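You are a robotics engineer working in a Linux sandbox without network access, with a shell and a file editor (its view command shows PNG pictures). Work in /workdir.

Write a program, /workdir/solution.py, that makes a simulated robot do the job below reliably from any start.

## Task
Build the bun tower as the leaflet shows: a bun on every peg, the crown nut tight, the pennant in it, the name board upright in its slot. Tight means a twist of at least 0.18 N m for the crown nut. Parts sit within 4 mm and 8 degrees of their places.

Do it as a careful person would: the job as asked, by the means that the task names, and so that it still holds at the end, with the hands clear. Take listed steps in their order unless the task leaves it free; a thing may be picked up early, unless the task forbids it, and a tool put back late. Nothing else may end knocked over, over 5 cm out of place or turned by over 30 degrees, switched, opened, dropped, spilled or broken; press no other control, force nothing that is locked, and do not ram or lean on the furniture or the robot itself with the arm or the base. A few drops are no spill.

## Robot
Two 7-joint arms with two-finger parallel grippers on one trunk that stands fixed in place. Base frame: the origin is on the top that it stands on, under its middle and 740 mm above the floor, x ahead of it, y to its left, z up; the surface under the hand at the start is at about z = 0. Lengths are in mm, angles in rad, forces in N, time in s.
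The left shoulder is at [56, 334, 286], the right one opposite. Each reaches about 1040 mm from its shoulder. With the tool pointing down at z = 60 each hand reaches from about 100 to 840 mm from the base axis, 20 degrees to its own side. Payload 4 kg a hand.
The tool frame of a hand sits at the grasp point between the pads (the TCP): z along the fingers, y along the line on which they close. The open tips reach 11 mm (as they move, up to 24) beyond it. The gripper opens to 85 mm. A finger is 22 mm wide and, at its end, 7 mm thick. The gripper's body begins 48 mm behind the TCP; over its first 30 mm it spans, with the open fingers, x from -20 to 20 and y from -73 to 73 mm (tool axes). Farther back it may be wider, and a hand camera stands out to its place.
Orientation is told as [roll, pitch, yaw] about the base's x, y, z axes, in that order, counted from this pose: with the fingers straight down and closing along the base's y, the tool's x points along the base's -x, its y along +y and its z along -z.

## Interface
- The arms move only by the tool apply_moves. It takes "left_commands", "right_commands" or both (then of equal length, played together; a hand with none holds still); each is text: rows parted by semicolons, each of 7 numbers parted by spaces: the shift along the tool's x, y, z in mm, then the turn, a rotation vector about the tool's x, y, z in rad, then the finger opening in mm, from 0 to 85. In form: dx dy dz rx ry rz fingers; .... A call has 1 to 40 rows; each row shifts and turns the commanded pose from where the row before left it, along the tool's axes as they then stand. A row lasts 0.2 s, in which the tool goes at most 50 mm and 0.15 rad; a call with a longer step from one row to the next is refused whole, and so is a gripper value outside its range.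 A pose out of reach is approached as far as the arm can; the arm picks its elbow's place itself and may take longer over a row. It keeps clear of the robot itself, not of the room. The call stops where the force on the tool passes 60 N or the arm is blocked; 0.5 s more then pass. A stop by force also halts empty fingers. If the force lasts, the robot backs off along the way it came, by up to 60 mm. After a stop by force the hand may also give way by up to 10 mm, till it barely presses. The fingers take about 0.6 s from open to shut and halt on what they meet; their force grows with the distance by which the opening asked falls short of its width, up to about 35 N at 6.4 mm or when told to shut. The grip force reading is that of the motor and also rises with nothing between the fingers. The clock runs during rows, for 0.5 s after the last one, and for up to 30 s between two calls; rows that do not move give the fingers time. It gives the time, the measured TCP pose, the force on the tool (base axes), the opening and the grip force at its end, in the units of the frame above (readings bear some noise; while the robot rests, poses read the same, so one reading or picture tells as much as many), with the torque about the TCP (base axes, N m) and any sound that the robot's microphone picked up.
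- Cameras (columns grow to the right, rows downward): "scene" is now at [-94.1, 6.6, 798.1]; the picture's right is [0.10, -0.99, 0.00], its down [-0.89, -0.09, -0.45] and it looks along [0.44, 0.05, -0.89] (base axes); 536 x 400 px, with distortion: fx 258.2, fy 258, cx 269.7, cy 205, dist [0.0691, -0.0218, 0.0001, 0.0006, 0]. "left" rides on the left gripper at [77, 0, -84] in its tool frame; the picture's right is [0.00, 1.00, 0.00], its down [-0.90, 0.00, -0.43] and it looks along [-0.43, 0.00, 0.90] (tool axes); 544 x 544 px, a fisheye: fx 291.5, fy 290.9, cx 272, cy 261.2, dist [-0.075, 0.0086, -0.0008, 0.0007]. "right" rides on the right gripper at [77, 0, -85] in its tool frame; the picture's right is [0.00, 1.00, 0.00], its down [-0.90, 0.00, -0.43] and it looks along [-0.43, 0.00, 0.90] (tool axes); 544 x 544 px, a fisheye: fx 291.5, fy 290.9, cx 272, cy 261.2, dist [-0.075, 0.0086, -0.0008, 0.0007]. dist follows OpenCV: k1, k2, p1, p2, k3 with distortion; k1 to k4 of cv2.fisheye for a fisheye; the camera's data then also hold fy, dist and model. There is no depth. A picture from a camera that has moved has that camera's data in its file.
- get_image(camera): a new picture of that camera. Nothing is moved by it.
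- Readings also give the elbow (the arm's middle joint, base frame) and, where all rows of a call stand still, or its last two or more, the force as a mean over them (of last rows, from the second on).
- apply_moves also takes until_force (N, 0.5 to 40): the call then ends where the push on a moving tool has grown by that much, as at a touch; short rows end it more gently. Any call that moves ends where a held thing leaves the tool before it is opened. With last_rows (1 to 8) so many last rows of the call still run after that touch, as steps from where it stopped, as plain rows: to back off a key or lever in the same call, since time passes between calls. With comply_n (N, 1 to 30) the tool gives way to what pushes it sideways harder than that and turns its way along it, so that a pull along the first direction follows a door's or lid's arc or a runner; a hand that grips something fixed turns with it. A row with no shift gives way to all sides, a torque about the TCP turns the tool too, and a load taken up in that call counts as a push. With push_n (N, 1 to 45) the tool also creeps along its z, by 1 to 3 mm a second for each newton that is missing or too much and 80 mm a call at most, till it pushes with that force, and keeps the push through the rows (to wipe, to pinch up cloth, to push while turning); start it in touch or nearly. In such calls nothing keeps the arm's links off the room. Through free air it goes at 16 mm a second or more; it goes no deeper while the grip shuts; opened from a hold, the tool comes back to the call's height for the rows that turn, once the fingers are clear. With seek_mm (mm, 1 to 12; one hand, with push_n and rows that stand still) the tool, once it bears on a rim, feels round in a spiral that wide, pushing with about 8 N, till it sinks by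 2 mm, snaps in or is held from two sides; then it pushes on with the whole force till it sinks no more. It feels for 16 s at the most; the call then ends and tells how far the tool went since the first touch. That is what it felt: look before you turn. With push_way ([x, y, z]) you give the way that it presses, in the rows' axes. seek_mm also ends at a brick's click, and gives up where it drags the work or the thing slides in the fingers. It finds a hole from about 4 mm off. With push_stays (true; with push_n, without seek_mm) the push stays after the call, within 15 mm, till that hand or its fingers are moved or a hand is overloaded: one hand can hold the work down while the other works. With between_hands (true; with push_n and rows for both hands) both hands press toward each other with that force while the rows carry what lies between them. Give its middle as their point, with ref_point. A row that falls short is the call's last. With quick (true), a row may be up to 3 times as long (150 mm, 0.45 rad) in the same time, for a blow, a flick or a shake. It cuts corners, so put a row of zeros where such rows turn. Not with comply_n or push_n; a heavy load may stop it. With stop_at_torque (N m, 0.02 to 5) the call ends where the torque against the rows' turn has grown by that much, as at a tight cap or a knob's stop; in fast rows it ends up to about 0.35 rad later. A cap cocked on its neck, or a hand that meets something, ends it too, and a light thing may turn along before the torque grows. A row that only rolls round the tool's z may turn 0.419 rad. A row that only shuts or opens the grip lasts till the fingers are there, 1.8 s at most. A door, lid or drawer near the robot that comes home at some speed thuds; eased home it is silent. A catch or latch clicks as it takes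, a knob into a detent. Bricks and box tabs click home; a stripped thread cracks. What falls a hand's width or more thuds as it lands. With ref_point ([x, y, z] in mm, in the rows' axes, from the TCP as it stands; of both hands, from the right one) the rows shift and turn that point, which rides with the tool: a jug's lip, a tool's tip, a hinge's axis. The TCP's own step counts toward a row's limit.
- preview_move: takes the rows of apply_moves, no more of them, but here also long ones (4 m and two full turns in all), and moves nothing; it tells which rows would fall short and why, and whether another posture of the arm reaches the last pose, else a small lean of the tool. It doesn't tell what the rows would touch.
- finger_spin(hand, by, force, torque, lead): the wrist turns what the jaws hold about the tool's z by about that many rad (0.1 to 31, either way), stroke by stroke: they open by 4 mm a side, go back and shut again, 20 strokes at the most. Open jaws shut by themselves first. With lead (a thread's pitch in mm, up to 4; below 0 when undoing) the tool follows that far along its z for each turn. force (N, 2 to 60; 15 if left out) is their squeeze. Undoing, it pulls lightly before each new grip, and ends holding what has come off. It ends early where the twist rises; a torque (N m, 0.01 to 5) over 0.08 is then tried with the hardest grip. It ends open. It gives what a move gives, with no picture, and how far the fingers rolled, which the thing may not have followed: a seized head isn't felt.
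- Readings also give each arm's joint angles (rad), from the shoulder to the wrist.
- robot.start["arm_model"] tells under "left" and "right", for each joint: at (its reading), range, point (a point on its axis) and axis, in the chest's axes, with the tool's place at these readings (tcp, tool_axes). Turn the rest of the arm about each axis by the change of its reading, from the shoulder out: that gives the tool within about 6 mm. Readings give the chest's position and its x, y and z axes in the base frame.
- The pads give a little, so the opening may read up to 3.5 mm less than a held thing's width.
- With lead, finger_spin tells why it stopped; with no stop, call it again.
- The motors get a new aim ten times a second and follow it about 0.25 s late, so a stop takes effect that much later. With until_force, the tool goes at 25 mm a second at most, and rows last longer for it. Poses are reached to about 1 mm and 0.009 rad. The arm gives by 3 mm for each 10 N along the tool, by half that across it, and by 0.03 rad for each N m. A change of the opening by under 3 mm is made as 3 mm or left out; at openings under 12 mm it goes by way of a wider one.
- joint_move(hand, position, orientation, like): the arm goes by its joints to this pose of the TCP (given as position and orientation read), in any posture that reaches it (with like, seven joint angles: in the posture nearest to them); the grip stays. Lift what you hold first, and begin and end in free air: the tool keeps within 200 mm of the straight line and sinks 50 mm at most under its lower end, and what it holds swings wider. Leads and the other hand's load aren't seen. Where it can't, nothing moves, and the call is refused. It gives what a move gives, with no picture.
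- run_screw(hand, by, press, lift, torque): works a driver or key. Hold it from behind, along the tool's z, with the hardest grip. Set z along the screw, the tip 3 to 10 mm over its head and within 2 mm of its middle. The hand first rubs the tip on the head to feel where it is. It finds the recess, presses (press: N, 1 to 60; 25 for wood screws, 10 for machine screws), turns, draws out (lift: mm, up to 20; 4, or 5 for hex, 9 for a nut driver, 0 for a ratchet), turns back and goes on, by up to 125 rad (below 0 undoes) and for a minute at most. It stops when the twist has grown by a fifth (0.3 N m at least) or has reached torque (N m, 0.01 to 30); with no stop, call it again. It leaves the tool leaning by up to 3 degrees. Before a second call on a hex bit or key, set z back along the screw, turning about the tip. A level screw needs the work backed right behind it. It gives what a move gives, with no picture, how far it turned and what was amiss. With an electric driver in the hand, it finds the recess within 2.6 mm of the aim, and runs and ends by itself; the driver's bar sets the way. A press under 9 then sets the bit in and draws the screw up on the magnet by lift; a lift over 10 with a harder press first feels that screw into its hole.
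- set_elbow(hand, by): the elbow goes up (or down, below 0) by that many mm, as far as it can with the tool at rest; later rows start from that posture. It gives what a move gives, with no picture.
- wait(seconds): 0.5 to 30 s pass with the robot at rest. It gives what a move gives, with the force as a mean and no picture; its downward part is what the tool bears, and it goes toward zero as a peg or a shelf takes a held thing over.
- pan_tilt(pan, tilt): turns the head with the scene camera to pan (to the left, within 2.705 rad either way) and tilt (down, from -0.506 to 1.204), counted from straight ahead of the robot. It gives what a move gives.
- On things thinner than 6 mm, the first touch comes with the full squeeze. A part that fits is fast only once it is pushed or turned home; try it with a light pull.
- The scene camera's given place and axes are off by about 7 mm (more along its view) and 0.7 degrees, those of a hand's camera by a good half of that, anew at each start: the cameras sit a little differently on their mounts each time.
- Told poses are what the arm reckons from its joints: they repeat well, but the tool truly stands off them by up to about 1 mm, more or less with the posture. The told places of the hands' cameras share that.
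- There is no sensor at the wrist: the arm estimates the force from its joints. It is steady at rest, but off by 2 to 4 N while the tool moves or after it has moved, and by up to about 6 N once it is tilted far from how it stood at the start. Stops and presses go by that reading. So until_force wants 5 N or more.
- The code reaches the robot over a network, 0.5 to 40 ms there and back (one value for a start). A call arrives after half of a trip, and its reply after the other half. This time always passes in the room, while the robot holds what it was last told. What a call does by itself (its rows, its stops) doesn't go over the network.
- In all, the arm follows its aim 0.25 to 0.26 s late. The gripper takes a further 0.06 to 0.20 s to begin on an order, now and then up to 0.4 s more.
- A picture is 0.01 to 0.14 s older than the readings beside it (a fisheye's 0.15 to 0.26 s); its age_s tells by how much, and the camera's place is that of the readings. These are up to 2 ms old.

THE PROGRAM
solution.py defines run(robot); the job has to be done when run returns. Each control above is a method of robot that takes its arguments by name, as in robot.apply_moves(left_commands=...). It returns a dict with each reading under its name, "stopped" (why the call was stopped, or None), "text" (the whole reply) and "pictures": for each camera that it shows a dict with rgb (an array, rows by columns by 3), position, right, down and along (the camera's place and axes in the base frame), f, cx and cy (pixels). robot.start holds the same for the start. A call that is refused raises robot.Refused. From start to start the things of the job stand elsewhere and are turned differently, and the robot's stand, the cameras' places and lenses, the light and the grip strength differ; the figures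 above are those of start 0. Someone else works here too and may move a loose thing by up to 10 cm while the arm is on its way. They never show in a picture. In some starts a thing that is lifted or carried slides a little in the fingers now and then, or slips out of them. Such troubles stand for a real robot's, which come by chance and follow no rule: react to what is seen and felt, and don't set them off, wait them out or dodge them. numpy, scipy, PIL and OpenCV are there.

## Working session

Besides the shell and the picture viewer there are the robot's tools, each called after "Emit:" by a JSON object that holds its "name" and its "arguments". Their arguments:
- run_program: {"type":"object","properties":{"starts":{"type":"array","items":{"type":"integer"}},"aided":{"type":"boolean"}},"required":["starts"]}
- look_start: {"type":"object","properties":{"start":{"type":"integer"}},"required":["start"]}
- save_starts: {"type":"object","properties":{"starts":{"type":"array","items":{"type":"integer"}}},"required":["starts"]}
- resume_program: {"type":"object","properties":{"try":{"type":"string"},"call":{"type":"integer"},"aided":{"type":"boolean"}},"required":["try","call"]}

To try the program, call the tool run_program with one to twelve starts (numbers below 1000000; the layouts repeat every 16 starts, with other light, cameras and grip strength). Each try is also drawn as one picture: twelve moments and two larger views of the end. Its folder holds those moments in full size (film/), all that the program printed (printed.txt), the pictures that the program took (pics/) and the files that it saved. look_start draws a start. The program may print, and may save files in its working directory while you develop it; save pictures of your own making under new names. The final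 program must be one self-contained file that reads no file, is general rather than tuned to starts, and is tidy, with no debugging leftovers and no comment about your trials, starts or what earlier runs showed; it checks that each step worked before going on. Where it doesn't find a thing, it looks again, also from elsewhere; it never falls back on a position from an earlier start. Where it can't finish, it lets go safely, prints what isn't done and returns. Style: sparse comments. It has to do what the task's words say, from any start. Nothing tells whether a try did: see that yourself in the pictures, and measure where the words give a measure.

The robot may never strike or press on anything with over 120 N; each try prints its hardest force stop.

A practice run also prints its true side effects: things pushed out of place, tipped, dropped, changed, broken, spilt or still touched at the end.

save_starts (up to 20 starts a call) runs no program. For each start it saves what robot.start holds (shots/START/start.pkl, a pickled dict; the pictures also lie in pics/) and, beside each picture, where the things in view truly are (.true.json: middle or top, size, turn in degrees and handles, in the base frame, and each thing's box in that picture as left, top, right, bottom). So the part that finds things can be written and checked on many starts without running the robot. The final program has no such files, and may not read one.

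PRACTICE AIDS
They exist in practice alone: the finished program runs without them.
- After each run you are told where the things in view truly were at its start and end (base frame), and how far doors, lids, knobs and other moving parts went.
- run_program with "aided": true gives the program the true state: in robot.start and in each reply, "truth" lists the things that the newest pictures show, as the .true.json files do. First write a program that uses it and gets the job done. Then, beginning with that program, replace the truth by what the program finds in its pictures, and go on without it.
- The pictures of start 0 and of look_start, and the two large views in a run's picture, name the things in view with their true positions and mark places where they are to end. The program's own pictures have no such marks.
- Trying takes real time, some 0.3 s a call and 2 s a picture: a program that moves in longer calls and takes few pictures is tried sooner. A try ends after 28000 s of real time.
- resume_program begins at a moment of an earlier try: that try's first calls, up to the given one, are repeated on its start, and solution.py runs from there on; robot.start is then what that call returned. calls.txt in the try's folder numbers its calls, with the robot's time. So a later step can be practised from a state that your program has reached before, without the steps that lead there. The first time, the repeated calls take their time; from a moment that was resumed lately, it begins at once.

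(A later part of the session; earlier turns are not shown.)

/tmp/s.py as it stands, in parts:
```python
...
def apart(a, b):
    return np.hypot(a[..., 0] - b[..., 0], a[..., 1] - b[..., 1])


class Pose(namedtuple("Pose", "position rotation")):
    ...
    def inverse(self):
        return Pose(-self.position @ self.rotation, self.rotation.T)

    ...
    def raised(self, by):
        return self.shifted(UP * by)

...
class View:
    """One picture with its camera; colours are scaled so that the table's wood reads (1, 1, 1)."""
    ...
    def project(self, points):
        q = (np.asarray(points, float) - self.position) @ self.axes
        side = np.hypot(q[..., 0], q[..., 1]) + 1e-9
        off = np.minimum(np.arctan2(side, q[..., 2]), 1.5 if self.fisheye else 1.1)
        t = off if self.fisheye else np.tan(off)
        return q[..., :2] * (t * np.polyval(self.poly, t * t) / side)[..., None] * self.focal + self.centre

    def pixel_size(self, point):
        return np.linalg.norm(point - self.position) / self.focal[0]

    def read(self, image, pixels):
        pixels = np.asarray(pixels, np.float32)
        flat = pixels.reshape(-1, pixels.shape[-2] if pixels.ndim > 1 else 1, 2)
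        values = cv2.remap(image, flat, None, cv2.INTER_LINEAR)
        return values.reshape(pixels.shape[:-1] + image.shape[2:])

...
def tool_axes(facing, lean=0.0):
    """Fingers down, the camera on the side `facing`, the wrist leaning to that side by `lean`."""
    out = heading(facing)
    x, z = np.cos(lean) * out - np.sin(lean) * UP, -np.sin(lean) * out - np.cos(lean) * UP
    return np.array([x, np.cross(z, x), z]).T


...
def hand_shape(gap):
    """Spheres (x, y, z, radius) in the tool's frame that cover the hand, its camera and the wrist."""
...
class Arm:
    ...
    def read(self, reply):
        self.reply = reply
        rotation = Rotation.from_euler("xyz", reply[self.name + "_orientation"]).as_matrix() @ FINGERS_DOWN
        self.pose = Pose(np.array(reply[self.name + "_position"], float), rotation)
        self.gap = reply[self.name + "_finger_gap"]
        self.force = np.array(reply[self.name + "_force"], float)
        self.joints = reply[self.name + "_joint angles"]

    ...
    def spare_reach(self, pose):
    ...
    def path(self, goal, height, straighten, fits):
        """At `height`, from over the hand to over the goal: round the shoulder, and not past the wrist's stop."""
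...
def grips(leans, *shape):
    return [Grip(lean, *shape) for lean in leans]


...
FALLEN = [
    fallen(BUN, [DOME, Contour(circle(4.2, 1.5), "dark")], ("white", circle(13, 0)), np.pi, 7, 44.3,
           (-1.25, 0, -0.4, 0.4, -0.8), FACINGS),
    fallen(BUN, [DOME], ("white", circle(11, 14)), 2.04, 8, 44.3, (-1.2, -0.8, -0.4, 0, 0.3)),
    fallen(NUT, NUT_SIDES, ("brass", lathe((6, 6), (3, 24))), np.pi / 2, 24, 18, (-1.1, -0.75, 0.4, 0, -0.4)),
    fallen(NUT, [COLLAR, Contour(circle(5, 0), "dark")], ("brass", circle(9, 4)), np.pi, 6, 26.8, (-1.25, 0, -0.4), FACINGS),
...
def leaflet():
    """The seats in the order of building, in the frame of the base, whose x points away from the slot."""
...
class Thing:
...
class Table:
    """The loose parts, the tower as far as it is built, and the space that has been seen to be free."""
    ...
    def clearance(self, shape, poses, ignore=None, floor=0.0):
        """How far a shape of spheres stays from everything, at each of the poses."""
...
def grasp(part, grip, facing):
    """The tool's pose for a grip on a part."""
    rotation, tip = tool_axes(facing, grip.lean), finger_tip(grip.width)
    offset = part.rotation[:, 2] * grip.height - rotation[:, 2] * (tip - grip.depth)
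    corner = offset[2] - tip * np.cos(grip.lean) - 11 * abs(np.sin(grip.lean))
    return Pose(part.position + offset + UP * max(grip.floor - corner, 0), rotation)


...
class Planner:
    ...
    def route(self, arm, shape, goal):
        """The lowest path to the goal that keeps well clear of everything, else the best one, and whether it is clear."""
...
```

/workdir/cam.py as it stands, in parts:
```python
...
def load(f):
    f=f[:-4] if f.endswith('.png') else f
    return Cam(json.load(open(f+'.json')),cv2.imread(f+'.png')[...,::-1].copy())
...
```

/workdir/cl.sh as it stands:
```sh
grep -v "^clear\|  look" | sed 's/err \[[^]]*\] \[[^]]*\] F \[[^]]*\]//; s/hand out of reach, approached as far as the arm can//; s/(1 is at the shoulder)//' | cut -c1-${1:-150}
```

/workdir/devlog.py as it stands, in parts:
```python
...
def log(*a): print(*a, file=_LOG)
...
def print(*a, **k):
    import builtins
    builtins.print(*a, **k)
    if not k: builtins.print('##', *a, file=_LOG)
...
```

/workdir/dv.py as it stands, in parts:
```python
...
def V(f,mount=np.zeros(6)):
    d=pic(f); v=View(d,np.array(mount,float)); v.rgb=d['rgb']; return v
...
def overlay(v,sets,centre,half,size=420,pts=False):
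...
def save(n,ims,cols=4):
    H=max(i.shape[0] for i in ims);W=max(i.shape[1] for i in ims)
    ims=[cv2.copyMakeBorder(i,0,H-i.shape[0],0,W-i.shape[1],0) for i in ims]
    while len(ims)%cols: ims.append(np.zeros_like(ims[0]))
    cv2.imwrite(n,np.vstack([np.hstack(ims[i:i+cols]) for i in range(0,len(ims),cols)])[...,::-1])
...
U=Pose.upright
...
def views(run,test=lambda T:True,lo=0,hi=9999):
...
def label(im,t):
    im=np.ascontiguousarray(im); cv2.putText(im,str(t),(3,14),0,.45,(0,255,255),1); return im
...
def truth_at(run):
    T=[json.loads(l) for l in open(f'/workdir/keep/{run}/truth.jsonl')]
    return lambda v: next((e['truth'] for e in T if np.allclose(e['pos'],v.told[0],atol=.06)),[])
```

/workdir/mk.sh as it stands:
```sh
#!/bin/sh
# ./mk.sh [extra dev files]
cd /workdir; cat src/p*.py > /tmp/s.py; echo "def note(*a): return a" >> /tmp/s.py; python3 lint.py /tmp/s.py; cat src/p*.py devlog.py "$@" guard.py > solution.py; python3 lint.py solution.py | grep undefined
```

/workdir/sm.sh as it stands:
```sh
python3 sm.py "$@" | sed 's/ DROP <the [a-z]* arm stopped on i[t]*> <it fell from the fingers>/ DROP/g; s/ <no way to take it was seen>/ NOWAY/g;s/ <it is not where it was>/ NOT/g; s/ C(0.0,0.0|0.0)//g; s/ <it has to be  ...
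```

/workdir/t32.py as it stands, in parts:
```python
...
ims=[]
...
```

```bash
cd /workdir && cp -r runs/033_start19 runs/033_start15 runs/033_start21 keep/ && sh sm.sh runs/033_* | cut -c1-500; grep -n "take name\|install name\|^down\|^##\|DROPPED" runs/033_start19/log.txt | sh cl.sh 120; grep "look" runs/033_start21/log.txt | tail -3 | cut -c1-200
```

```text
033_start15  | bun:r-0.25 <it did not come up> <it fell from the fingers> | bun:r-0.25 8 . | nam:r0.5 DOWN | nam:r0.1 DROP | nam:r-0.75F89 DOWN | nam:r0.1 DROP | nam:rF89 DOWN-lying | nam:r-0.9F89 DOWN | nam:r0.1 . c0.45
033_start17  | bun:l 8 8 S . NOWAY NOWAY NOWAY NOWAY NOWAY NOWAY NOWAY NOWAY NOWAY UNWIND NOWAY NOWAY NOWAY <## FAIL name board Unfinis>
033_start19  | bun:r . | nam:l0.5 DOWN | nam:l0.1 DROP | nam:l-0.75F89 DOWN | nam:l0.1 DROP | nam:l0.1 OTHER | nam:l0.1 MISS | nam:r NOT <## FAIL name board Unfinis>
033_start21  | bun:l . NOWAY UNWIND NOWAY NOWAY UNWIND NOWAY NOWAY NOWAY NOWAY NOWAY NOWAY NOWAY NOWAY NOWAY <## FAIL name board Unfinis>
94:take name board [ 419.2 -237.1    8. ] left 0.5 3.09 16.4 
103:down [240. 130.   0.] 
110:take name board [241.1 128.9   0. ] left 0.1 -1.04 2.2 
118:install name board None [100.2 -76.2   8. ]
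120:  247 l [ 98.8 -76.7 115.7]  g 0.0 q -0.3 1.1 0.9  heard: thud | DROPPED
121:## name board: the left arm stopped on its way
123:## name board: it fell from the fingers
138:take name board [192.8  11.   24. ] left -0.75 -2.9 8.5 FALLEN 89
150:down [240. 130.   0.] 
176:take name board [240.7 127.5   0. ] left 0.1 -1.05 2.3 
184:install name board None [ 99.9 -75.3   8. ]
186:  388 l [ 99.2 -75.8 116.4]  g 0.0 q -0.4 1.2 0.4  heard: thud | DROPPED
187:## name board: the left arm stopped on its way
189:## name board: it fell from the fingers
303:take name board [254.5 110.5   0. ] left 0.1 -1.26 2.4 
309:## name board: it has to be taken another way
310:take name board [263.6 127.4   0. ] left 0.1 -1.28 2.5 
319:## name board: the fingers did not close on it
320:take name board [261.3 123.9   0. ] right 0 1.85 3.4 
341:## name board: it is not where it was
476:## FAIL name board Unfinished('no name board is to be found')
  look r [ 3.9 -1.5  8.8 -0.2  5.  -1.2] pen(335.8,-500.2) sma(410.0,-612.1) wid(107.0,-504.3) cro(214.2,-653.9) nam(365.2,-438.9) 11
  look r [ 3.9 -1.6  8.8 -0.3  5.  -1.2] pen(336.0,-501.6) sma(410.0,-612.1) wid(107.1,-505.8) nam(365.1,-439.6) 11
  look r [ 3.9 -1.6  8.8 -0.3  5.  -1.1] sma(409.6,-611.3) 11
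```

```bash
cd /workdir && sed -n '186,204p;300,322p' keep/033_start19/log.txt | grep -v "^clear" | sed 's/err \[[^]]*\] \[[^]]*\] F \[[^]]*\]//' | cut -c1-150; cat > t43.py <<'E'
from dv import *
run='033_start19'; ims=[]; tr=truth_at(run)
tg=np.array([258,120,10.])
for v in views(run,lambda T:apart(T.position,tg)<260,lo=130):
    u=v.project(tg)
    if 40<u[0]<500 and 40<u[1]<500:
        b=[(t['centre'],t['tilt'],t['size']) for t in tr(v) if 'board' in t['name']]
        if b: print(v.k,b)
        ims.append(label(overlay(v,[],tg,80,300),f'{v.k} {v.pixel_size(tg):.1f}'))
    if len(ims)==10: break
save('v/a.png',ims,5)
E
python3 t43.py | head -5
```

```text
  388 l [ 99.2 -75.8 116.4]  g 0.0 q -0.4 1.2 0.4  heard: thud | DROPPED
## name board: the left arm stopped on its way
  389 l [225.8  76.  240.5]  g 0.0 q -0.4 1.2 0.4  
## name board: it fell from the fingers
  391 l [225.8  76.  240.5]  g 85.3 q -0.4 1.2 0.4  
  393 l [261.3  21.6 210.2]  g 85.3 q -0.3 1.4 -0.1  
  look l [ -5.9   1.  -15.2  -5.1   2.7  -1.3]  11
  402 l [148.4 842.4 350. ]  g 85.3 q 0.4 1.6 1.1  
  412 r [254.9 134.2 210.2]  g 85.3 q -0.3 1.6 -0.2  
  look r [ 8.2  1.4 11.6 -5.1 -3.2  3.7]  11
  424 r [ 148.4 -842.4  350. ]  g 85.3 q 0.2 1.6 1.1  
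  435 l [160.9  72.8 210.2]  g 85.3 q -0.9 1.0 1.2  
  look l [ -5.9   1.  -15.2  -5.1   2.6  -1.2] wid(270.5,-304.8) pen(418.6,-303.8) 11
  671 r [276.1   6.6 290. ]  g 85.3 q -0.6 1.3 2.4  
  look r [ 8.2  1.5 11.6 -4.5 -3.3  4.5] wid(270.5,-304.8) sma(471.4,-399.8) pen(418.6,-303.8) cro(281.3,-456.3) nam(254.5,110.5) 11
take name board [254.5 110.5   0. ] left 0.1 -1.26 2.4 
  680 r [ 148.4 -842.4  350. ]  g 85.3 q 0.6 1.6 1.2  
  688 l [256.9 103.1 110.6]  g 85.3 q -0.4 0.7 0.1  
  look l [ -6.    1.2 -15.1  -4.8   2.8  -1.2] nam(263.6,127.4) 11
## name board: it has to be taken another way
take name board [263.6 127.4   0. ] left 0.1 -1.28 2.5 
  690 l [265.8 120.1 110.6]  g 85.3 q -0.4 0.7 0.2  
  look l [ -6.    1.1 -15.   -4.9   2.8  -1.3] nam(261.3,123.9) 11
  694 l [261.5 123.2  40.9]  g 85.3 q -0.3 0.5 0.0  
  696 l [260.3 123.1  41. ]  g 46.0 q -0.3 0.5 0.0  
  697 l [260.3 123.1  41. ]  g 84.8 q -0.3 0.5 0.0  
  698 l [262.4 116.6 110.5]  g 84.8 q -0.4 0.7 0.2  
  look l [ -6.    1.  -15.   -5.    2.8  -1.3]  11
## name board: the fingers did not close on it
take name board [261.3 123.9   0. ] right 0 1.85 3.4 
  707 l [148.4 842.4 350. ]  g 84.8 q 0.4 1.6 1.1  
```

View /workdir/v/a.png

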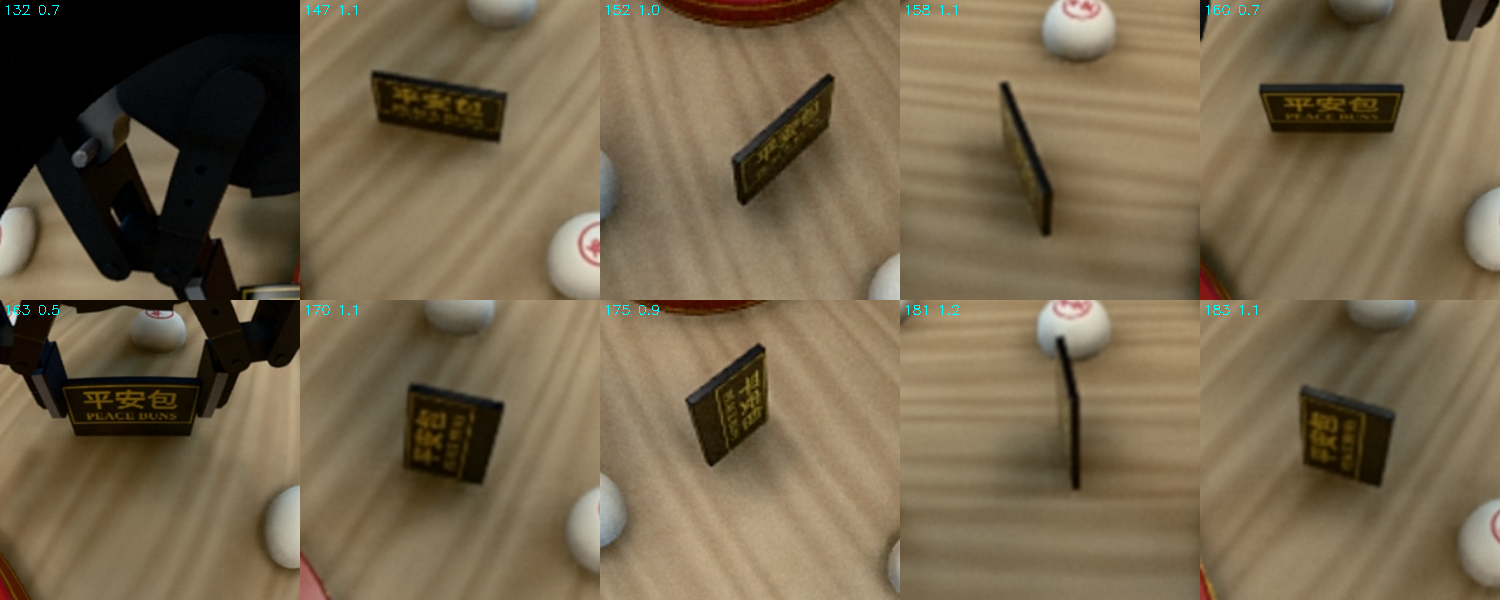

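```bash
cd /workdir && ./mk.sh && python3 mock.py 032_start54 40 2>&1 | tail -2
```

```text
unused globals []
long lines [] lines 1689
```

Emit:
{"name": "run_program", "arguments": {"starts": [83,101,74,95,65,70]}}

```text
start 83: the program ran to its end; ended at 947 s after 380 calls; force stops 0; side effects: none; picture: runs/034_start83/film.png
truly, at the start (base frame, mm): bun tower base middle [195.0, -65.0, 92.0], turned -84.0 degrees; wide tower tier middle [271.0, -305.0, 26.0], turned -87.0 degrees; small tower tier middle [471.0, -399.0, 26.0], turned -85.0 degrees; model bun middle [61.0, 172.0, 16.0], turned -4.0 degrees; model bun middle [425.0, -105.0, 16.0], turned 31.0 degrees; model bun middle [231.0, 138.0, 16.0], turned 74.0 degrees; model bun middle [326.0, 343.0, 16.0], turned -172.0 degrees; model bun middle [400.0, 8.0, 16.0], turned -33.0 degrees; model bun middle [354.0, 118.0, 16.0], turned -15.0 degrees; model bun middle [458.0, 338.0, 16.0], turned -64.0 degrees; model bun middle [216.0, 339.0, 16.0], turned -26.0 degrees; model bun middle [489.0, 152.0, 16.0], turned 67.0 degrees; model bun middle [208.0, 227.0, 16.0], turned 179.0 degrees; model bun middle [465.0, 263.0, 16.0], turned 54.0 degrees; model bun middle [380.0, 261.0, 16.0], turned -58.0 degrees; pennant middle [437.0, -305.0, 43.0], turned -3.0 degrees
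truly, at the end (base frame, mm): bun tower base middle [195.0, -65.0, 92.0], turned -84.0 degrees; wide tower tier middle [205.0, -65.0, 96.0], turned 7.0 degrees; small tower tier middle [206.0, -64.0, 148.0], turned 36.0 degrees; model bun middle [231.0, -123.0, 40.0], turned 16.0 degrees; model bun middle [150.0, -33.0, 40.0], turned 6.0 degrees; model bun middle [269.0, -58.0, 40.0], turned 50.0 degrees; model bun middle [246.0, -60.0, 144.0], turned 88.0 degrees; model bun middle [219.0, -2.0, 40.0], turned -43.0 degrees; model bun middle [157.0, -108.0, 40.0], turned -84.0 degrees; model bun middle [183.0, -32.0, 144.0], turned -118.0 degrees; model bun middle [-110.0, 218.0, 16.0], turned 153.0 degrees; model bun middle [166.0, -33.0, 92.0], turned 14.0 degrees; model bun middle [237.0, -24.0, 92.0], turned 171.0 degrees; model bun middle [246.0, -97.0, 92.0], turned 61.0 degrees; model bun middle [173.0, -105.0, 92.0], turned -129.0 degrees; pennant middle [437.0, -305.0, 43.0], turned -3.0 degrees
bun: the right arm stopped on its way
bun: it fell from the fingers
bun: the right arm stopped on its way
bun: it fell from the fingers
Not done: no bun is to be found. Not on the tower: 1 x bun, 1 x crown nut, 1 x pennant, 1 x name board

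start 101: the program ran to its end; ended at 1267 s after 448 calls; force stops 0; side effects: none; picture: runs/034_start101/film.png
truly, at the start (base frame, mm): bun tower base middle [335.0, -268.0, 92.0], turned -85.0 degrees; wide tower tier middle [108.0, -504.0, 26.0], turned -83.0 degrees; small tower tier middle [410.0, -611.0, 26.0], turned 176.0 degrees; model bun middle [123.0, -251.0, 16.0], turned -18.0 degrees; model bun middle [108.0, 84.0, 16.0], turned 81.0 degrees; model bun middle [328.0, -31.0, 16.0], turned -1.0 degrees; model bun middle [31.0, -121.0, 16.0], turned 126.0 degrees; model bun middle [251.0, -422.0, 16.0], turned 101.0 degrees; model bun middle [338.0, 79.0, 16.0], turned -57.0 degrees; model bun middle [509.0, 27.0, 16.0], turned -61.0 degrees; model bun middle [431.0, 113.0, 16.0], turned -58.0 degrees; model bun middle [301.0, -124.0, 16.0], turned 139.0 degrees; model bun middle [181.0, -86.0, 16.0], turned 37.0 degrees; model bun middle [435.0, 21.0, 16.0], turned 29.0 degrees; model bun middle [439.0, -62.0, 16.0], turned 174.0 degrees; pennant middle [354.0, -508.0, 43.0], turned -26.0 degrees
truly, at the end (base frame, mm): bun tower base middle [335.0, -267.0, 92.0], turned -85.0 degrees; wide tower tier middle [345.0, -266.0, 96.0], turned 4.0 degrees; small tower tier middle [345.0, -266.0, 148.0], turned -85.0 degrees; model bun middle [290.0, -233.0, 40.0], turned 91.0 degrees; model bun middle [328.0, -302.0, 144.0], turned 70.0 degrees; model bun middle [370.0, -325.0, 40.0], turned -114.0 degrees; model bun middle [384.0, -299.0, 92.0], turned 54.0 degrees; model bun middle [360.0, -204.0, 40.0], turned 136.0 degrees; model bun middle [385.0, -262.0, 144.0], turned -92.0 degrees; model bun middle [311.0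, -304.0, 92.0], turned 5.0 degrees; model bun middle [322.0, -232.0, 144.0], turned -85.0 degrees; model bun middle [409.0, -261.0, 40.0], turned 158.0 degrees; model bun middle [307.0, -232.0, 92.0], turned -14.0 degrees; model bun middle [297.0, -308.0, 40.0], turned 150.0 degrees; pennant middle [347.0, -289.0, 223.0], turned -86.0 degrees; name board middle [241.0, -275.0, 30.0], turned 95.0 degrees
bun: it did not come up
bun: it fell from the fingers
crown nut: the right arm stopped on its way
crown nut: it fell from the fingers
crown nut: the fingers did not close on it
crown nut: the fingers did not close on it
crown nut: the fingers did not close on it
name board: it is not where it was
The bun tower is built.

start 74: the program ran to its end; ended at 878 s after 312 calls; force stops 0; side effects: none; picture: runs/034_start74/film.png
truly, at the start (base frame, mm): bun tower base middle [368.0, -92.0, 92.0], turned -84.0 degrees; wide tower tier middle [248.0, -292.0, 26.0], turned 96.0 degrees; small tower tier middle [489.0, -465.0, 26.0], turned -131.0 degrees; model bun middle [412.0, 212.0, 16.0], turned 34.0 degrees; model bun middle [315.0, 319.0, 16.0], turned 90.0 degrees; model bun middle [94.0, 200.0, 16.0], turned 26.0 degrees; model bun middle [147.0, -14.0, 16.0], turned -85.0 degrees; model bun middle [123.0, 87.0, 16.0], turned 17.0 degrees; model bun middle [384.0, 105.0, 16.0], turned 9.0 degrees; model bun middle [220.0, 37.0, 16.0], turned 144.0 degrees; model bun middle [213.0, 196.0, 16.0], turned -150.0 degrees; model bun middle [582.0, 264.0, 16.0], turned 114.0 degrees; model bun middle [151.0, 290.0, 16.0], turned -100.0 degrees; model bun middle [530.0, 182.0, 16.0], turned 19.0 degrees; model bun middle [452.0, 336.0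, 16.0], turned -136.0 degrees; pennant middle [515.0, -318.0, 43.0], turned 39.0 degrees
truly, at the end (base frame, mm): bun tower base middle [368.0, -93.0, 92.0], turned -84.0 degrees; wide tower tier middle [379.0, -91.0, 96.0], turned 96.0 degrees; small tower tier middle [378.0, -92.0, 148.0], turned -83.0 degrees; model bun middle [332.0, -134.0, 40.0], turned -50.0 degrees; model bun middle [417.0, -87.0, 144.0], turned 67.0 degrees; model bun middle [347.0, -131.0, 92.0], turned 61.0 degrees; model bun middle [323.0, -60.0, 40.0], turned -109.0 degrees; model bun middle [410.0, -52.0, 92.0], turned -22.0 degrees; model bun middle [442.0, -85.0, 40.0], turned 30.0 degrees; model bun middle [392.0, -29.0, 40.0], turned -164.0 degrees; model bun middle [339.0, -59.0, 92.0], turned -127.0 degrees; model bun middle [418.0, -123.0, 92.0], turned 0.0 degrees; model bun middle [362.0, -129.0, 144.0], turned 13.0 degrees; model bun middle [405.0, -150.0, 40.0], turned 176.0 degrees; model bun middle [354.0, -60.0, 144.0], turned 172.0 degrees; pennant middle [380.0, -114.0, 224.0], turned -86.0 degrees
bun: it is not where it was
The bun tower is built.

start 95: the program ran to its end; ended at 799 s after 300 calls; force stops 0; side effects: none; picture: runs/034_start95/film.png
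truly, at the start (base frame, mm): bun tower base middle [273.0, -572.0, 92.0], turned -90.0 degrees; wide tower tier middle [43.0, -778.0, 26.0], turned 4.0 degrees; small tower tier middle [291.0, -926.0, 26.0], turned -16.0 degrees; model bun middle [36.0, -579.0, 16.0], turned -157.0 degrees; model bun middle [5.0, -156.0, 16.0], turned -37.0 degrees; model bun middle [443.0, -318.0, 16.0], turned 77.0 degrees; model bun middle [456.0, -200.0, 16.0], turned 7.0 degrees; model bun middle [164.0, -404.0, 16.0], turned -24.0 degrees; model bun middle [307.0, -389.0, 16.0], turned 89.0 degrees; model bun middle [205.0, -264.0, 16.0], turned -50.0 degrees; model bun middle [170.0, -177.0, 16.0], turned -118.0 degrees; model bun middle [236.0, -83.0, 16.0], turned 86.0 degrees; model bun middle [341.0, -122.0, 16.0], turned -54.0 degrees; model bun middle [4.0, -498.0, 16.0], turned 139.0 degrees; model bun middle [315.0, -310.0, 16.0], turned -148.0 degrees; pennant middle [290.0, -807.0, 43.0], turned 16.0 degrees
truly, at the end (base frame, mm): bun tower base middle [273.0, -571.0, 92.0], turned -90.0 degrees; wide tower tier middle [283.0, -572.0, 96.0], turned -1.0 degrees; small tower tier middle [283.0, -571.0, 148.0], turned 30.0 degrees; model bun middle [231.0, -534.0, 40.0], turned 128.0 degrees; model bun middle [262.0, -607.0, 144.0], turned 159.0 degrees; model bun middle [320.0, -535.0, 92.0], turned 73.0 degrees; model bun middle [246.0, -607.0, 92.0], turned -114.0 degrees; model bun middle [303.0, -510.0, 40.0], turned 35.0 degrees; model bun middle [348.0, -571.0, 40.0], turned -136.0 degrees; model bun middle [247.0, -535.0, 92.0], turned 129.0 degrees; model bun middle [320.0, -609.0, 92.0], turned 122.0 degrees; model bun middle [263.0, -537.0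, 144.0], turned -7.0 degrees; model bun middle [323.0, -572.0, 144.0], turned 68.0 degrees; model bun middle [303.0, -633.0, 40.0], turned 169.0 degrees; model bun middle [231.0, -609.0, 40.0], turned 152.0 degrees; pennant middle [283.0, -594.0, 223.0], turned -90.0 degrees
The bun tower is built.

start 65: the program ran to its end; ended at 1082 s after 373 calls; force stops 0; side effects: none; picture: runs/034_start65/film.png
truly, at the start (base frame, mm): bun tower base middle [303.0, -227.0, 92.0], turned -101.0 degrees; wide tower tier middle [265.0, -438.0, 26.0], turned -96.0 degrees; small tower tier middle [477.0, -587.0, 26.0], turned 9.0 degrees; model bun middle [197.0, -40.0, 16.0], turned 100.0 degrees; model bun middle [393.0, 101.0, 16.0], turned 59.0 degrees; model bun middle [128.0, -146.0, 16.0], turned 100.0 degrees; model bun middle [73.0, 160.0, 16.0], turned 138.0 degrees; model bun middle [311.0, 37.0, 16.0], turned 112.0 degrees; model bun middle [464.0, 5.0, 16.0], turned 113.0 degrees; model bun middle [575.0, 49.0, 16.0], turned -71.0 degrees; model bun middle [144.0, 71.0, 16.0], turned -20.0 degrees; model bun middle [454.0, -77.0, 16.0], turned -25.0 degrees; model bun middle [431.0, 202.0, 16.0], turned 60.0 degrees; model bun middle [229.0, 116.0, 16.0], turned -44.0 degrees; model bun middle [299.0, 278.0, 16.0], turned -90.0 degrees; pennant middle [445.0, -479.0, 43.0], turned 3.0 degrees
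truly, at the end (base frame, mm): bun tower base middle [303.0, -228.0, 92.0], turned -101.0 degrees; wide tower tier middle [314.0, -230.0, 96.0], turned -10.0 degrees; small tower tier middle [314.0, -229.0, 148.0], turned 20.0 degrees; model bun middle [270.0, -183.0, 40.0], turned -16.0 degrees; model bun middle [356.0, -200.0, 92.0], turned 125.0 degrees; model bun middle [376.0, -243.0, 40.0], turned 104.0 degrees; model bun middle [300.0, -192.0, 144.0], turned 112.0 degrees; model bun middle [256.0, -257.0, 40.0], turned 40.0 degrees; model bun middle [321.0, -294.0, 40.0], turned 102.0 degrees; model bun middle [343.0, -272.0, 92.0], turned 83.0 degrees; model bun middle [284.0, -188.0, 92.0], turned -105.0 degrees; model bun middle [344.0, -174.0, 40.0], turned -36.0 degrees; model bun middle [354.0, -236.0, 144.0], turned 81.0 degrees; model bun middle [272.0, -259.0, 92.0], turned -102.0 degrees; model bun middle [289.0, -260.0, 144.0], turned -145.0 degrees; pennant middle [309.0, -252.0, 223.0], turned -102.0 degrees
The bun tower is built.

start 70: the program ran to its end; ended at 908 s after 325 calls; force stops 0; side effects: none; picture: runs/034_start70/film.png
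truly, at the start (base frame, mm): bun tower base middle [382.0, -3.0, 92.0], turned -95.0 degrees; wide tower tier middle [167.0, -204.0, 26.0], turned -93.0 degrees; small tower tier middle [323.0, -404.0, 26.0], turned 153.0 degrees; model bun middle [145.0, -36.0, 16.0], turned -17.0 degrees; model bun middle [222.0, 87.0, 16.0], turned 8.0 degrees; model bun middle [309.0, 336.0, 16.0], turned -120.0 degrees; model bun middle [386.0, 154.0, 16.0], turned 103.0 degrees; model bun middle [302.0, -150.0, 16.0], turned -175.0 degrees; model bun middle [215.0, 258.0, 16.0], turned 52.0 degrees; model bun middle [336.0, 256.0, 16.0], turned 3.0 degrees; model bun middle [329.0, 453.0, 16.0], turned -58.0 degrees; model bun middle [490.0, 141.0, 16.0], turned -80.0 degrees; model bun middle [486.0, 224.0, 16.0], turned 4.0 degrees; model bun middle [194.0, 404.0, 16.0], turned 39.0 degrees; model bun middle [572.0, 298.0, 16.0], turned -174.0 degrees; pennant middle [475.0, -282.0, 43.0], turned -11.0 degrees
truly, at the end (base frame, mm): bun tower base middle [382.0, -4.0, 92.0], turned -95.0 degrees; wide tower tier middle [392.0, -4.0, 96.0], turned -5.0 degrees; small tower tier middle [392.0, -5.0, 148.0], turned -96.0 degrees; model bun middle [432.0, 29.0, 92.0], turned 23.0 degrees; model bun middle [344.0, 37.0, 40.0], turned -133.0 degrees; model bun middle [426.0, -43.0, 92.0], turned -111.0 degrees; model bun middle [338.0, -38.0, 40.0], turned 84.0 degrees; model bun middle [457.0, -11.0, 40.0], turned -165.0 degrees; model bun middle [353.0, -37.0, 92.0], turned 48.0 degrees; model bun middle [359.0, 35.0, 92.0], turned 1.0 degrees; model bun middle [369.0, -38.0, 144.0], turned -106.0 degrees; model bun middle [407.0, -67.0, 40.0], turned -78.0 degrees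; model bun middle [375.0, 31.0, 144.0], turned -131.0 degrees; model bun middle [432.0, -9.0, 144.0], turned 162.0 degrees; pennant middle [390.0, -27.0, 223.0], turned -97.0 degrees; name board middle [289.0, 5.0, 30.0], turned -95.0 degrees
bun: the fingers did not close on it
The bun tower is built.
```

```bash
cd /workdir && cp -r runs/034_* keep/ && sh sm.sh runs/034_* | cut -c1-700; n=$(grep -n "fell from" runs/034_start83/log.txt | cut -d: -f1); for k in $n; do sed -n "$((k-6)),$((k))p" runs/034_start83/log.txt | grep -v "^clear" | cut -c1-230; done; grep -n "look" runs/034_start83/log.txt | awk '{print $NF}' | tr '\n' ' '
```

```text
034_start101  | bun:l 7 8 S . | bun:l-0.25 . | bun:l0.45 . C(-3.7,-0.1|0.57) | bun:l 7 . | bun:r . | wid:r0.45 t-5.4 . | bun:l . | bun:l . | bun:r-0.25 . q-3 | bun:r <it did not come up> <it fell from the fingers> | bun:r0.6 9 9 S . | sma:r t-6.6 . | bun:l-0.25 . | bun:l . | bun:r . | cro:r <the right arm stopped on i> <it fell from the fingers> | cro:rF89 MISS | cro:rF89 MISS | cro:rF89 MISS | cro:r0.4F89 DOWN | cro:r . sp205 sp203 sp200 | pen:r . . UNWIND | nam:r0.2 DOWN | nam:l NOT | nam:l0.1 . <## The bun tower is built.>
034_start65  | bun:l H(0.3,-0.2,-0.9|-28,-21,-0|0.62) 8 8 S . | bun:l 7 . | bun:l . | bun:l T? 8 8 S . C(-2.6,-0.8|0.89) | bun:l 8 . | wid:r0.45 t5.2 . | bun:l . | bun:r . | bun:l . | bun:r0.25 . | sma:r t-6.9 . | bun:l . | bun:r-0.25 . | bun:r . | cro:r0.65 DOWN | cro:l H(-0.6,0.0,0.5|29,30,-0|0.79) . sp206 sp203 sp201 sp201 | pen:r . . | nam:r DOWN | nam:l0.1 . C(-2.1,0.5|0.5) <## The bun tower is built.>
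034_start70  | bun:l MISS | bun:l 8 . | bun:l . | bun:l . | bun:l . | bun:l 8 . | wid:r0.45 t0.1 . | bun:l . | bun:r . | bun:r-0.25 . | bun:r-0.25 . | sma:r t-2.6 . | bun:l . | bun:r-0.45 . | bun:l0.6 7 7 . | cro:l H(0.2,-0.3,-0.7|-43,-15,-0|0.7) . sp206 sp203 sp200 sp200 | pen:r . | nam:l0.2 12 11 12 12 . C(0.5,0.9|0.48) <## The bun tower is built.>
034_start74  | bun:l . | bun:l 7 . | bun:l . | bun:l . | bun:l0.25 8 . | wid:r0.45 t-6.5 8 8 . | bun:r . | bun:r . | bun:r-0.25 . | bun:l . | sma:r t5.6 . | bun:r . | bun:l . | bun:r0.45 NOT | bun:r0.45 7 . C(0.2,0.2|0.32) | cro:r . sp205 sp203 sp200 | pen:r . | nam:r0.1 H(-0.1,-1.0,0.9|0,-0,0|0.87) . c0.43 <## The bun tower is built.>
034_start83  | bun:r . | bun:l . | bun:l . | bun:l . | bun:r-0.25 . | wid:r0.45 t1.1 . | bun:r . | bun:l . | bun:l . q4 | bun:r-0.25 <the right arm stopped on i> <it fell from the fingers> | bun:l . | sma:r H(-0.3,-0.2,-5.5|0,-0,-0|0.82) t8.7 . | bun:r-0.25 . | bun:l . | bun:r0.3F108 DOWN <the right arm stopped on i> <it fell from the fingers> <1 x bun, 1 x crown nut, 1 >
034_start95  | bun:r-0.25 . | bun:r0.6 3 . | bun:r0.25 . | bun:r-0.25 . | bun:r0.45 . C(0.5,-2.8|0.57) | wid:r0.45 t0.7 112 106 80 42 . . | bun:r . | bun:r0.45 . | bun:r . | bun:r0.25 . | sma:r t8.7 . | bun:r . | bun:r . | bun:r0.45 . | cro:r . sp205 sp202 sp200 sp200 | pen:r . | nam:r0.1 . C(-0.2,0.8|0.41) c0.45 <## The bun tower is built.>
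  408 r [218.8 334.9  86.6] err [0.1 0.3 0.8] [-1  4 -2] F [-1.5 -1.   0.1] g 44.0 q -0.1 1.0 0.9  
install bun 3 [246.1 -97.   76. ]
  410 r [249.9 -96.9 170.9] err [-24.2 416.7  50.3] [   -4   -20 -1134] F [ 0.7 -1.1  0.8] g 0.0 q -0.1 1.3 0.9  heard: thud | stopped in row 4 (right hand): the held thing left the tool; the commanded pose is now the measured one
## bun: the right arm stopped on its way
  411 r [225.7 319.8 221.2] err [0.1 0.4 0. ] [0 0 0] F [ 0.4 -0.7  1.2] g 0.0 q -0.1 1.3 0.9  
## bun: it fell from the fingers
  604 r [211.5 230.5 395.8] err [0.4 0.2 0.4] [-4  2  6] F [ 1.2 -0.2  0.9] g 42.4 q 0.1 1.9 0.8  
  606 r [204.  222.6 395.8] err [0.4 0.2 0.1] [2 0 8] F [-1.8  0.3  0.4] g 42.4 q 0.2 1.8 0.3  
  607 r [218.8 231.8 395.8] err [0.2 0.1 0.2] [-1  3  0] F [0.1 0.5 0.3] g 30.7 q 0.3 1.7 -0.2  heard: thud | stopped in row 5 (right hand): the held thing left the tool; the commanded pose is now the measured one
  608 r [207.1 226.3 395.8] err [ 3.5  2.2 -0. ] [ 23 -13 -91] F [-1.   0.4  0.9] g 0.0 q 0.2 1.7 -0.1  stopped in row 2 (right hand): the held thing left the tool; the commanded pose is now the measured one
## bun: the right arm stopped on its way
  609 r [210.6 228.5 395.8] err [-0.1  0.2  0.2] [ 0 -1 -1] F [-0.6  0.1  0.5] g 0.0 q 0.2 1.7 -0.1  
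## bun: it fell from the fingers
12 12 12 12 12 12 12 12 12 12 12 12 12 12 12 11 11 10 10 9 9 8 8 7 7 7 7 6 6 5 5 4 4 3 3 3 3 2 2 2 2 1 1 0 0 0 0 0 0 0 0 0 0 0 0 0 0 0 0 0 0 0 0 0 0 0 0 0 0 0 0 0 0 0 0 0 0 0 0 0 0 0 0 0 0 0 0 0 0 0 0 0 0 0 0 0 0 0 
```

```bash
cd /workdir && cat > ends.py <<'E'
"""last film frame of each run, cropped round the tower"""
from dv import *
import sys
ims=[]
for d in sys.argv[1:]:
    f=sorted(glob.glob(d+'/film/*.png'))[-1]; v=V(d+'/pics/000_scene.png'); v.rgb=cv2.resize(cv2.imread(f)[...,::-1].copy(),(536,400))
    m=cv2.GaussianBlur(np.float32(View(dict(v.picture,rgb=v.rgb)).mask['red']),(0,0),12); y,x=np.unravel_index(m.argmax(),m.shape)
    im=cv2.resize(cv2.getRectSubPix(v.rgb,(100,110),(float(x),float(y)-12)),None,fx=3.2,fy=3.2,interpolation=cv2.INTER_CUBIC)
    ims.append(label(im,d.split('_')[-1]))
save('v/a.png',ims,min(6,len(ims)))
E
python3 ends.py runs/034_*
```

```text
(no output)
```

View /workdir/v/a.png

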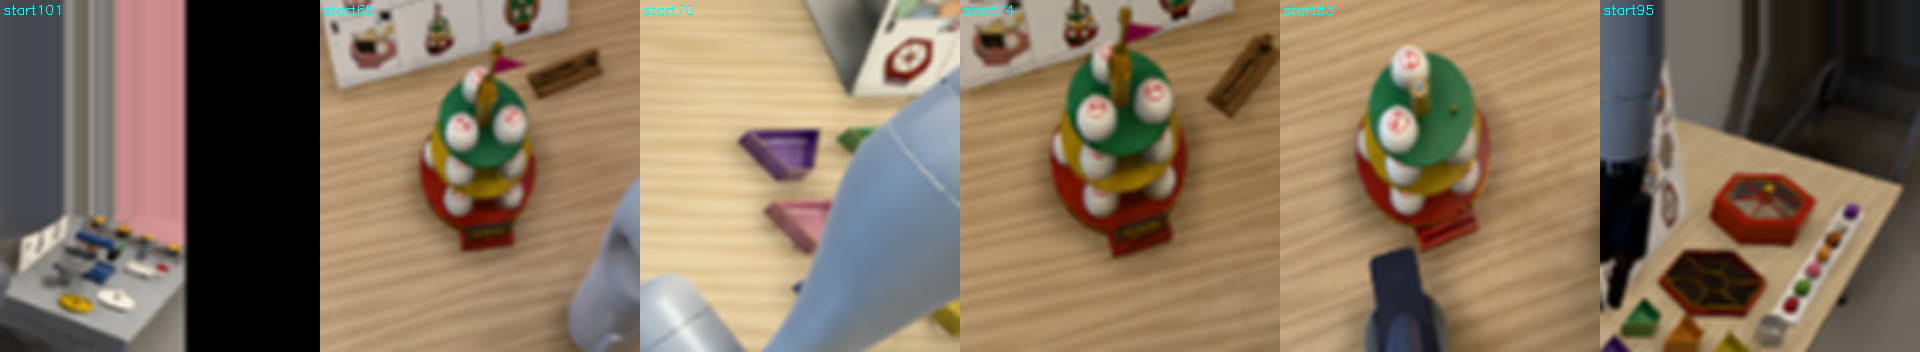

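```bash
cd /workdir && cat > t44.py <<'E'
import glob,re,numpy as np,os
vec=lambda l,i=0: np.array(re.findall(r'\[([^\]]*)\]',l)[i].split(),float)
R=[]
for d in sorted(glob.glob('runs/0[123]*_start*')):
    if not os.path.exists(d+'/log.txt'): continue
    L=open(d+'/log.txt').read().split('\n')
    for i,l in enumerate(L):
        if l.startswith('## bun: it fell'):
            j=next((j for j in range(i-1,max(i-12,0),-1) if 'left the tool' in L[j] or 'DROPPED' in L[j]),None)
            if j is None: continue
            try: p=vec(L[j])+vec(L[j],1)
            except Exception: continue
            real='DROPPED' not in L[j]
            nx=next((x for x in L[i:] if x.startswith('take bun') and (not real or 'FALLEN' in x or np.hypot(*(vec(x)-p)[:2])<70)),None)
            if nx is None: R.append((p[2],real,-1,'?',d[5:])); continue
            q=vec(nx); R.append((p[2],real,np.hypot(*(q-p)[:2]),(nx.split()[-1] if 'FALLEN' in nx else 'up')+('D' if q[2]>5 else ''),d[5:]))
print('real:',' '.join('%d>%d/%s'%(z,r,f) for z,real,r,f,d in sorted(R) if real))
print('made:',' '.join('%d>%d/%s'%(z,r,f) for z,real,r,f,d in sorted(R) if not real))
print(sorted({int(d.split('start')[1])%16 for z,real,r,f,d in R if real}))
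E
python3 t44.py
```

```text
real: 77>5/up 82>6/up 86>18/up 96>18/173 96>35/180 121>149/180 219>-1/? 221>103/108 241>-1/? 247>-1/? 248>73/168 395>-1/?
made: 115>87/up 116>202/up 116>146/up 117>405/up 118>360/up 118>145/up 141>392/up 142>135/180 156>89/180 157>34/170D 168>156/up 170>-1/? 190>163/up 191>276/179 191>47/170 191>327/up 191>332/up 191>122/up 191>53/116 192>200/up 192>32/166 193>9/180 194>183/up 194>168/180 199>24/upD 201>31/upD 216>272/up 216>169/up 216>206/up 216>170/up 217>259/up 217>342/up 217>138/up 217>106/168 218>363/up 218>355/up 219>440/up 220>150/174 221>354/up 240>19/up 241>99/167 241>186/up 241>302/up 241>39/up 241>53/upD 241>380/up 241>227/up 241>261/up 243>106/173 245>72/172 246>109/170 247>199/up 266>47/180 293>242/up 319>349/180
[3, 5, 10, 15]
```

```bash
cd /workdir && n=$(grep -n "take crown.*FALLEN" keep/034_start101/log.txt | head -1 | cut -d: -f1); sed -n "$n,$((n+44))p" keep/034_start101/log.txt | grep -v "^clear" | sed 's/\] \[[^]]*\] F/] F/; s/look r \[[^]]*\]/look/' | cut -c1-130 | grep -v "g 3[78]\.. q.*[0-9]  $"; n=$(grep -n "take bun.*FALLEN" keep/034_start83/log.txt | head -1 | cut -d: -f1); sed -n "$n,$((n+18))p" keep/034_start83/log.txt | sh cl.sh 100
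```

```text
take crown nut [ 219.7 -708.2    0. ] right 0 1.69 6.2 FALLEN 89
  look cro(222.2,-707.4) 0
  694 r [ 222.2 -707.4   30.7] err [-0.8 -0.2 -0.1] F [0.9 2.7 1.4] g 26.0 q -0.2 0.5 2.7  
  look cro(220.7,-708.5) 0
## crown nut: the fingers did not close on it
take crown nut [ 220.7 -708.5    0. ] right 0 1.81 9.7 FALLEN 89
  look cro(221.2,-708.2) 0
  704 r [ 221.2 -708.2   30.7] err [-0.6  0.  -0.3] F [1.3 1.  1. ] g 25.7 q -0.2 0.5 2.7  
  look cro(219.5,-708.3) 0
## crown nut: the fingers did not close on it
take crown nut [ 219.5 -708.3    0. ] right 0 1.82 11.3 FALLEN 89
  look  0
  715 r [ 220.  -708.4   30.7] err [-0.5 -0.3  0.4] F [-0.9  2.3  3.7] g 25.7 q -0.2 0.5 2.7  
  look cro(219.3,-708.3) 0
## crown nut: the fingers did not close on it
  725 r [ 219.3 -708.3  340. ] err [-0.2 -0.4 -0.2] F [0.  0.6 0.6] g 85.2 q 0.1 1.4 0.0  
  look pen(337.6,-499.1) 0
  731 r [ 279.5 -627.9  324.8] err [ 0.2 -0.4 -0.8] F [-0.7  1.4  2.1] g 85.2 q -0.2 1.3 1.5  
  look pen(442.3,-995.1) pen(362.2,-999.9) 0
  739 r [ 119.7 -695.2  324.8] err [-0.7  0.3 -0.1] F [0.1 1.5 0.8] g 85.2 q 0.4 1.3 -1.5  
  look pen(337.6,-499.1) nam(365.1,-438.8) 0
  746 r [ 443.4 -245.   324.8] err [ 2.  -1.9 -1.2] F [0.  1.9 2.4] g 85.2 q -0.6 1.7 -0.2  
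  look pen(337.6,-499.1) 0
  752 r [ 277.  -193.   324.8] err [1.6 0.9 0.2] F [-0.4  0.5  0. ] g 85.2 q -0.9 1.3 1.6  
  look pen(337.6,-499.1) nam(365.1,-438.8) 0
take bun [309.  381.4   0.2] right 0.3 -2.46 4.2 FALLEN 108
  576 l [148.4 842.4 350. ]  g 62.1 q 0.2 1.6 1.1  
  588 r [292.1 367.5 103.5]  g 62.4 q -0.0 1.0 2.4  
  592 r [304.2 378.5  36.6]  g 62.4 q -0.1 0.9 2.7  
  594 r [302.7 378.8  35.8]  g 42.4 q -0.1 0.9 2.7  
  596 r [302.7 378.8  95.8]  g 42.4 q -0.1 1.0 2.7  
down [390. 160.   0.] 
  598 r [287.6 327.4 310.1]  g 42.4 q -0.1 1.4 2.7  
  600 r [265.1 260.  395.8]  g 42.4 q -0.1 1.8 2.5  
  601 r [227.6 227.  395.8]  g 42.4 q -0.1 1.9 1.9  
  602 r [213.9 231.8 395.8]  g 42.4 q -0.0 2.0 1.3  
  604 r [211.5 230.5 395.8]  g 42.4 q 0.1 1.9 0.8  
  606 r [204.  222.6 395.8]  g 42.4 q 0.2 1.8 0.3  
  607 r [218.8 231.8 395.8]  g 30.7 q 0.3 1.7 -0.2  heard: thud | stopped in row 5 (right hand): the
  608 r [207.1 226.3 395.8]  g 0.0 q 0.2 1.7 -0.1  stopped in row 2 (right hand): the held thing lef
```

```bash
cd /workdir && cat > t45.py <<'E'
from dv import *
import dv,sys
class Rb:
    start=pickle.load(open('/workdir/shots/0/start.pkl','rb'))
arms=[Arm(Rb,'left'),Arm(Rb,'right')]
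seats=list(leaflet())
T=Table(); T.wall=(np.array([[1.,0,0]]),np.array([680.])); T.room=np.full(T.free.shape,500.)
P=Planner(T,arms); T.base=U((205,-65,0),.1); T.built=seats[:13]
a=arms[1]; kind=FALLEN[1]; th=Thing(kind,U((309,381,0),-2.46+np.pi*int(sys.argv[1]))); g=kind.grips[-1]
tool=grasp(th.pose,g,-2.46); a.aim=a.pose=tool.raised(60); a.joints=[0,0,0,0,0,1,2.7]
hold=tool.inverse()@th.pose
for yaw in (0,.5,-.5,-1,-1.5):
    goal=Pose(np.array([390,160,71.]),tool_axes(yaw,.3))
    shape=hand_shape(44)
    way,clear=P.route(a,shape,goal)
    print(yaw,len(way),max(p.position[2] for p in way).round(),T.clearance(shape,way).min().round(),round(min(a.spare_reach(p) for p in way)))
E
python3 t45.py 0
```

```text
0 30 97.0 63.0 33
0.5 26 97.0 63.0 33
-0.5 33 97.0 63.0 33
-1 37 97.0 63.0 33
-1.5 41 97.0 63.0 33
```

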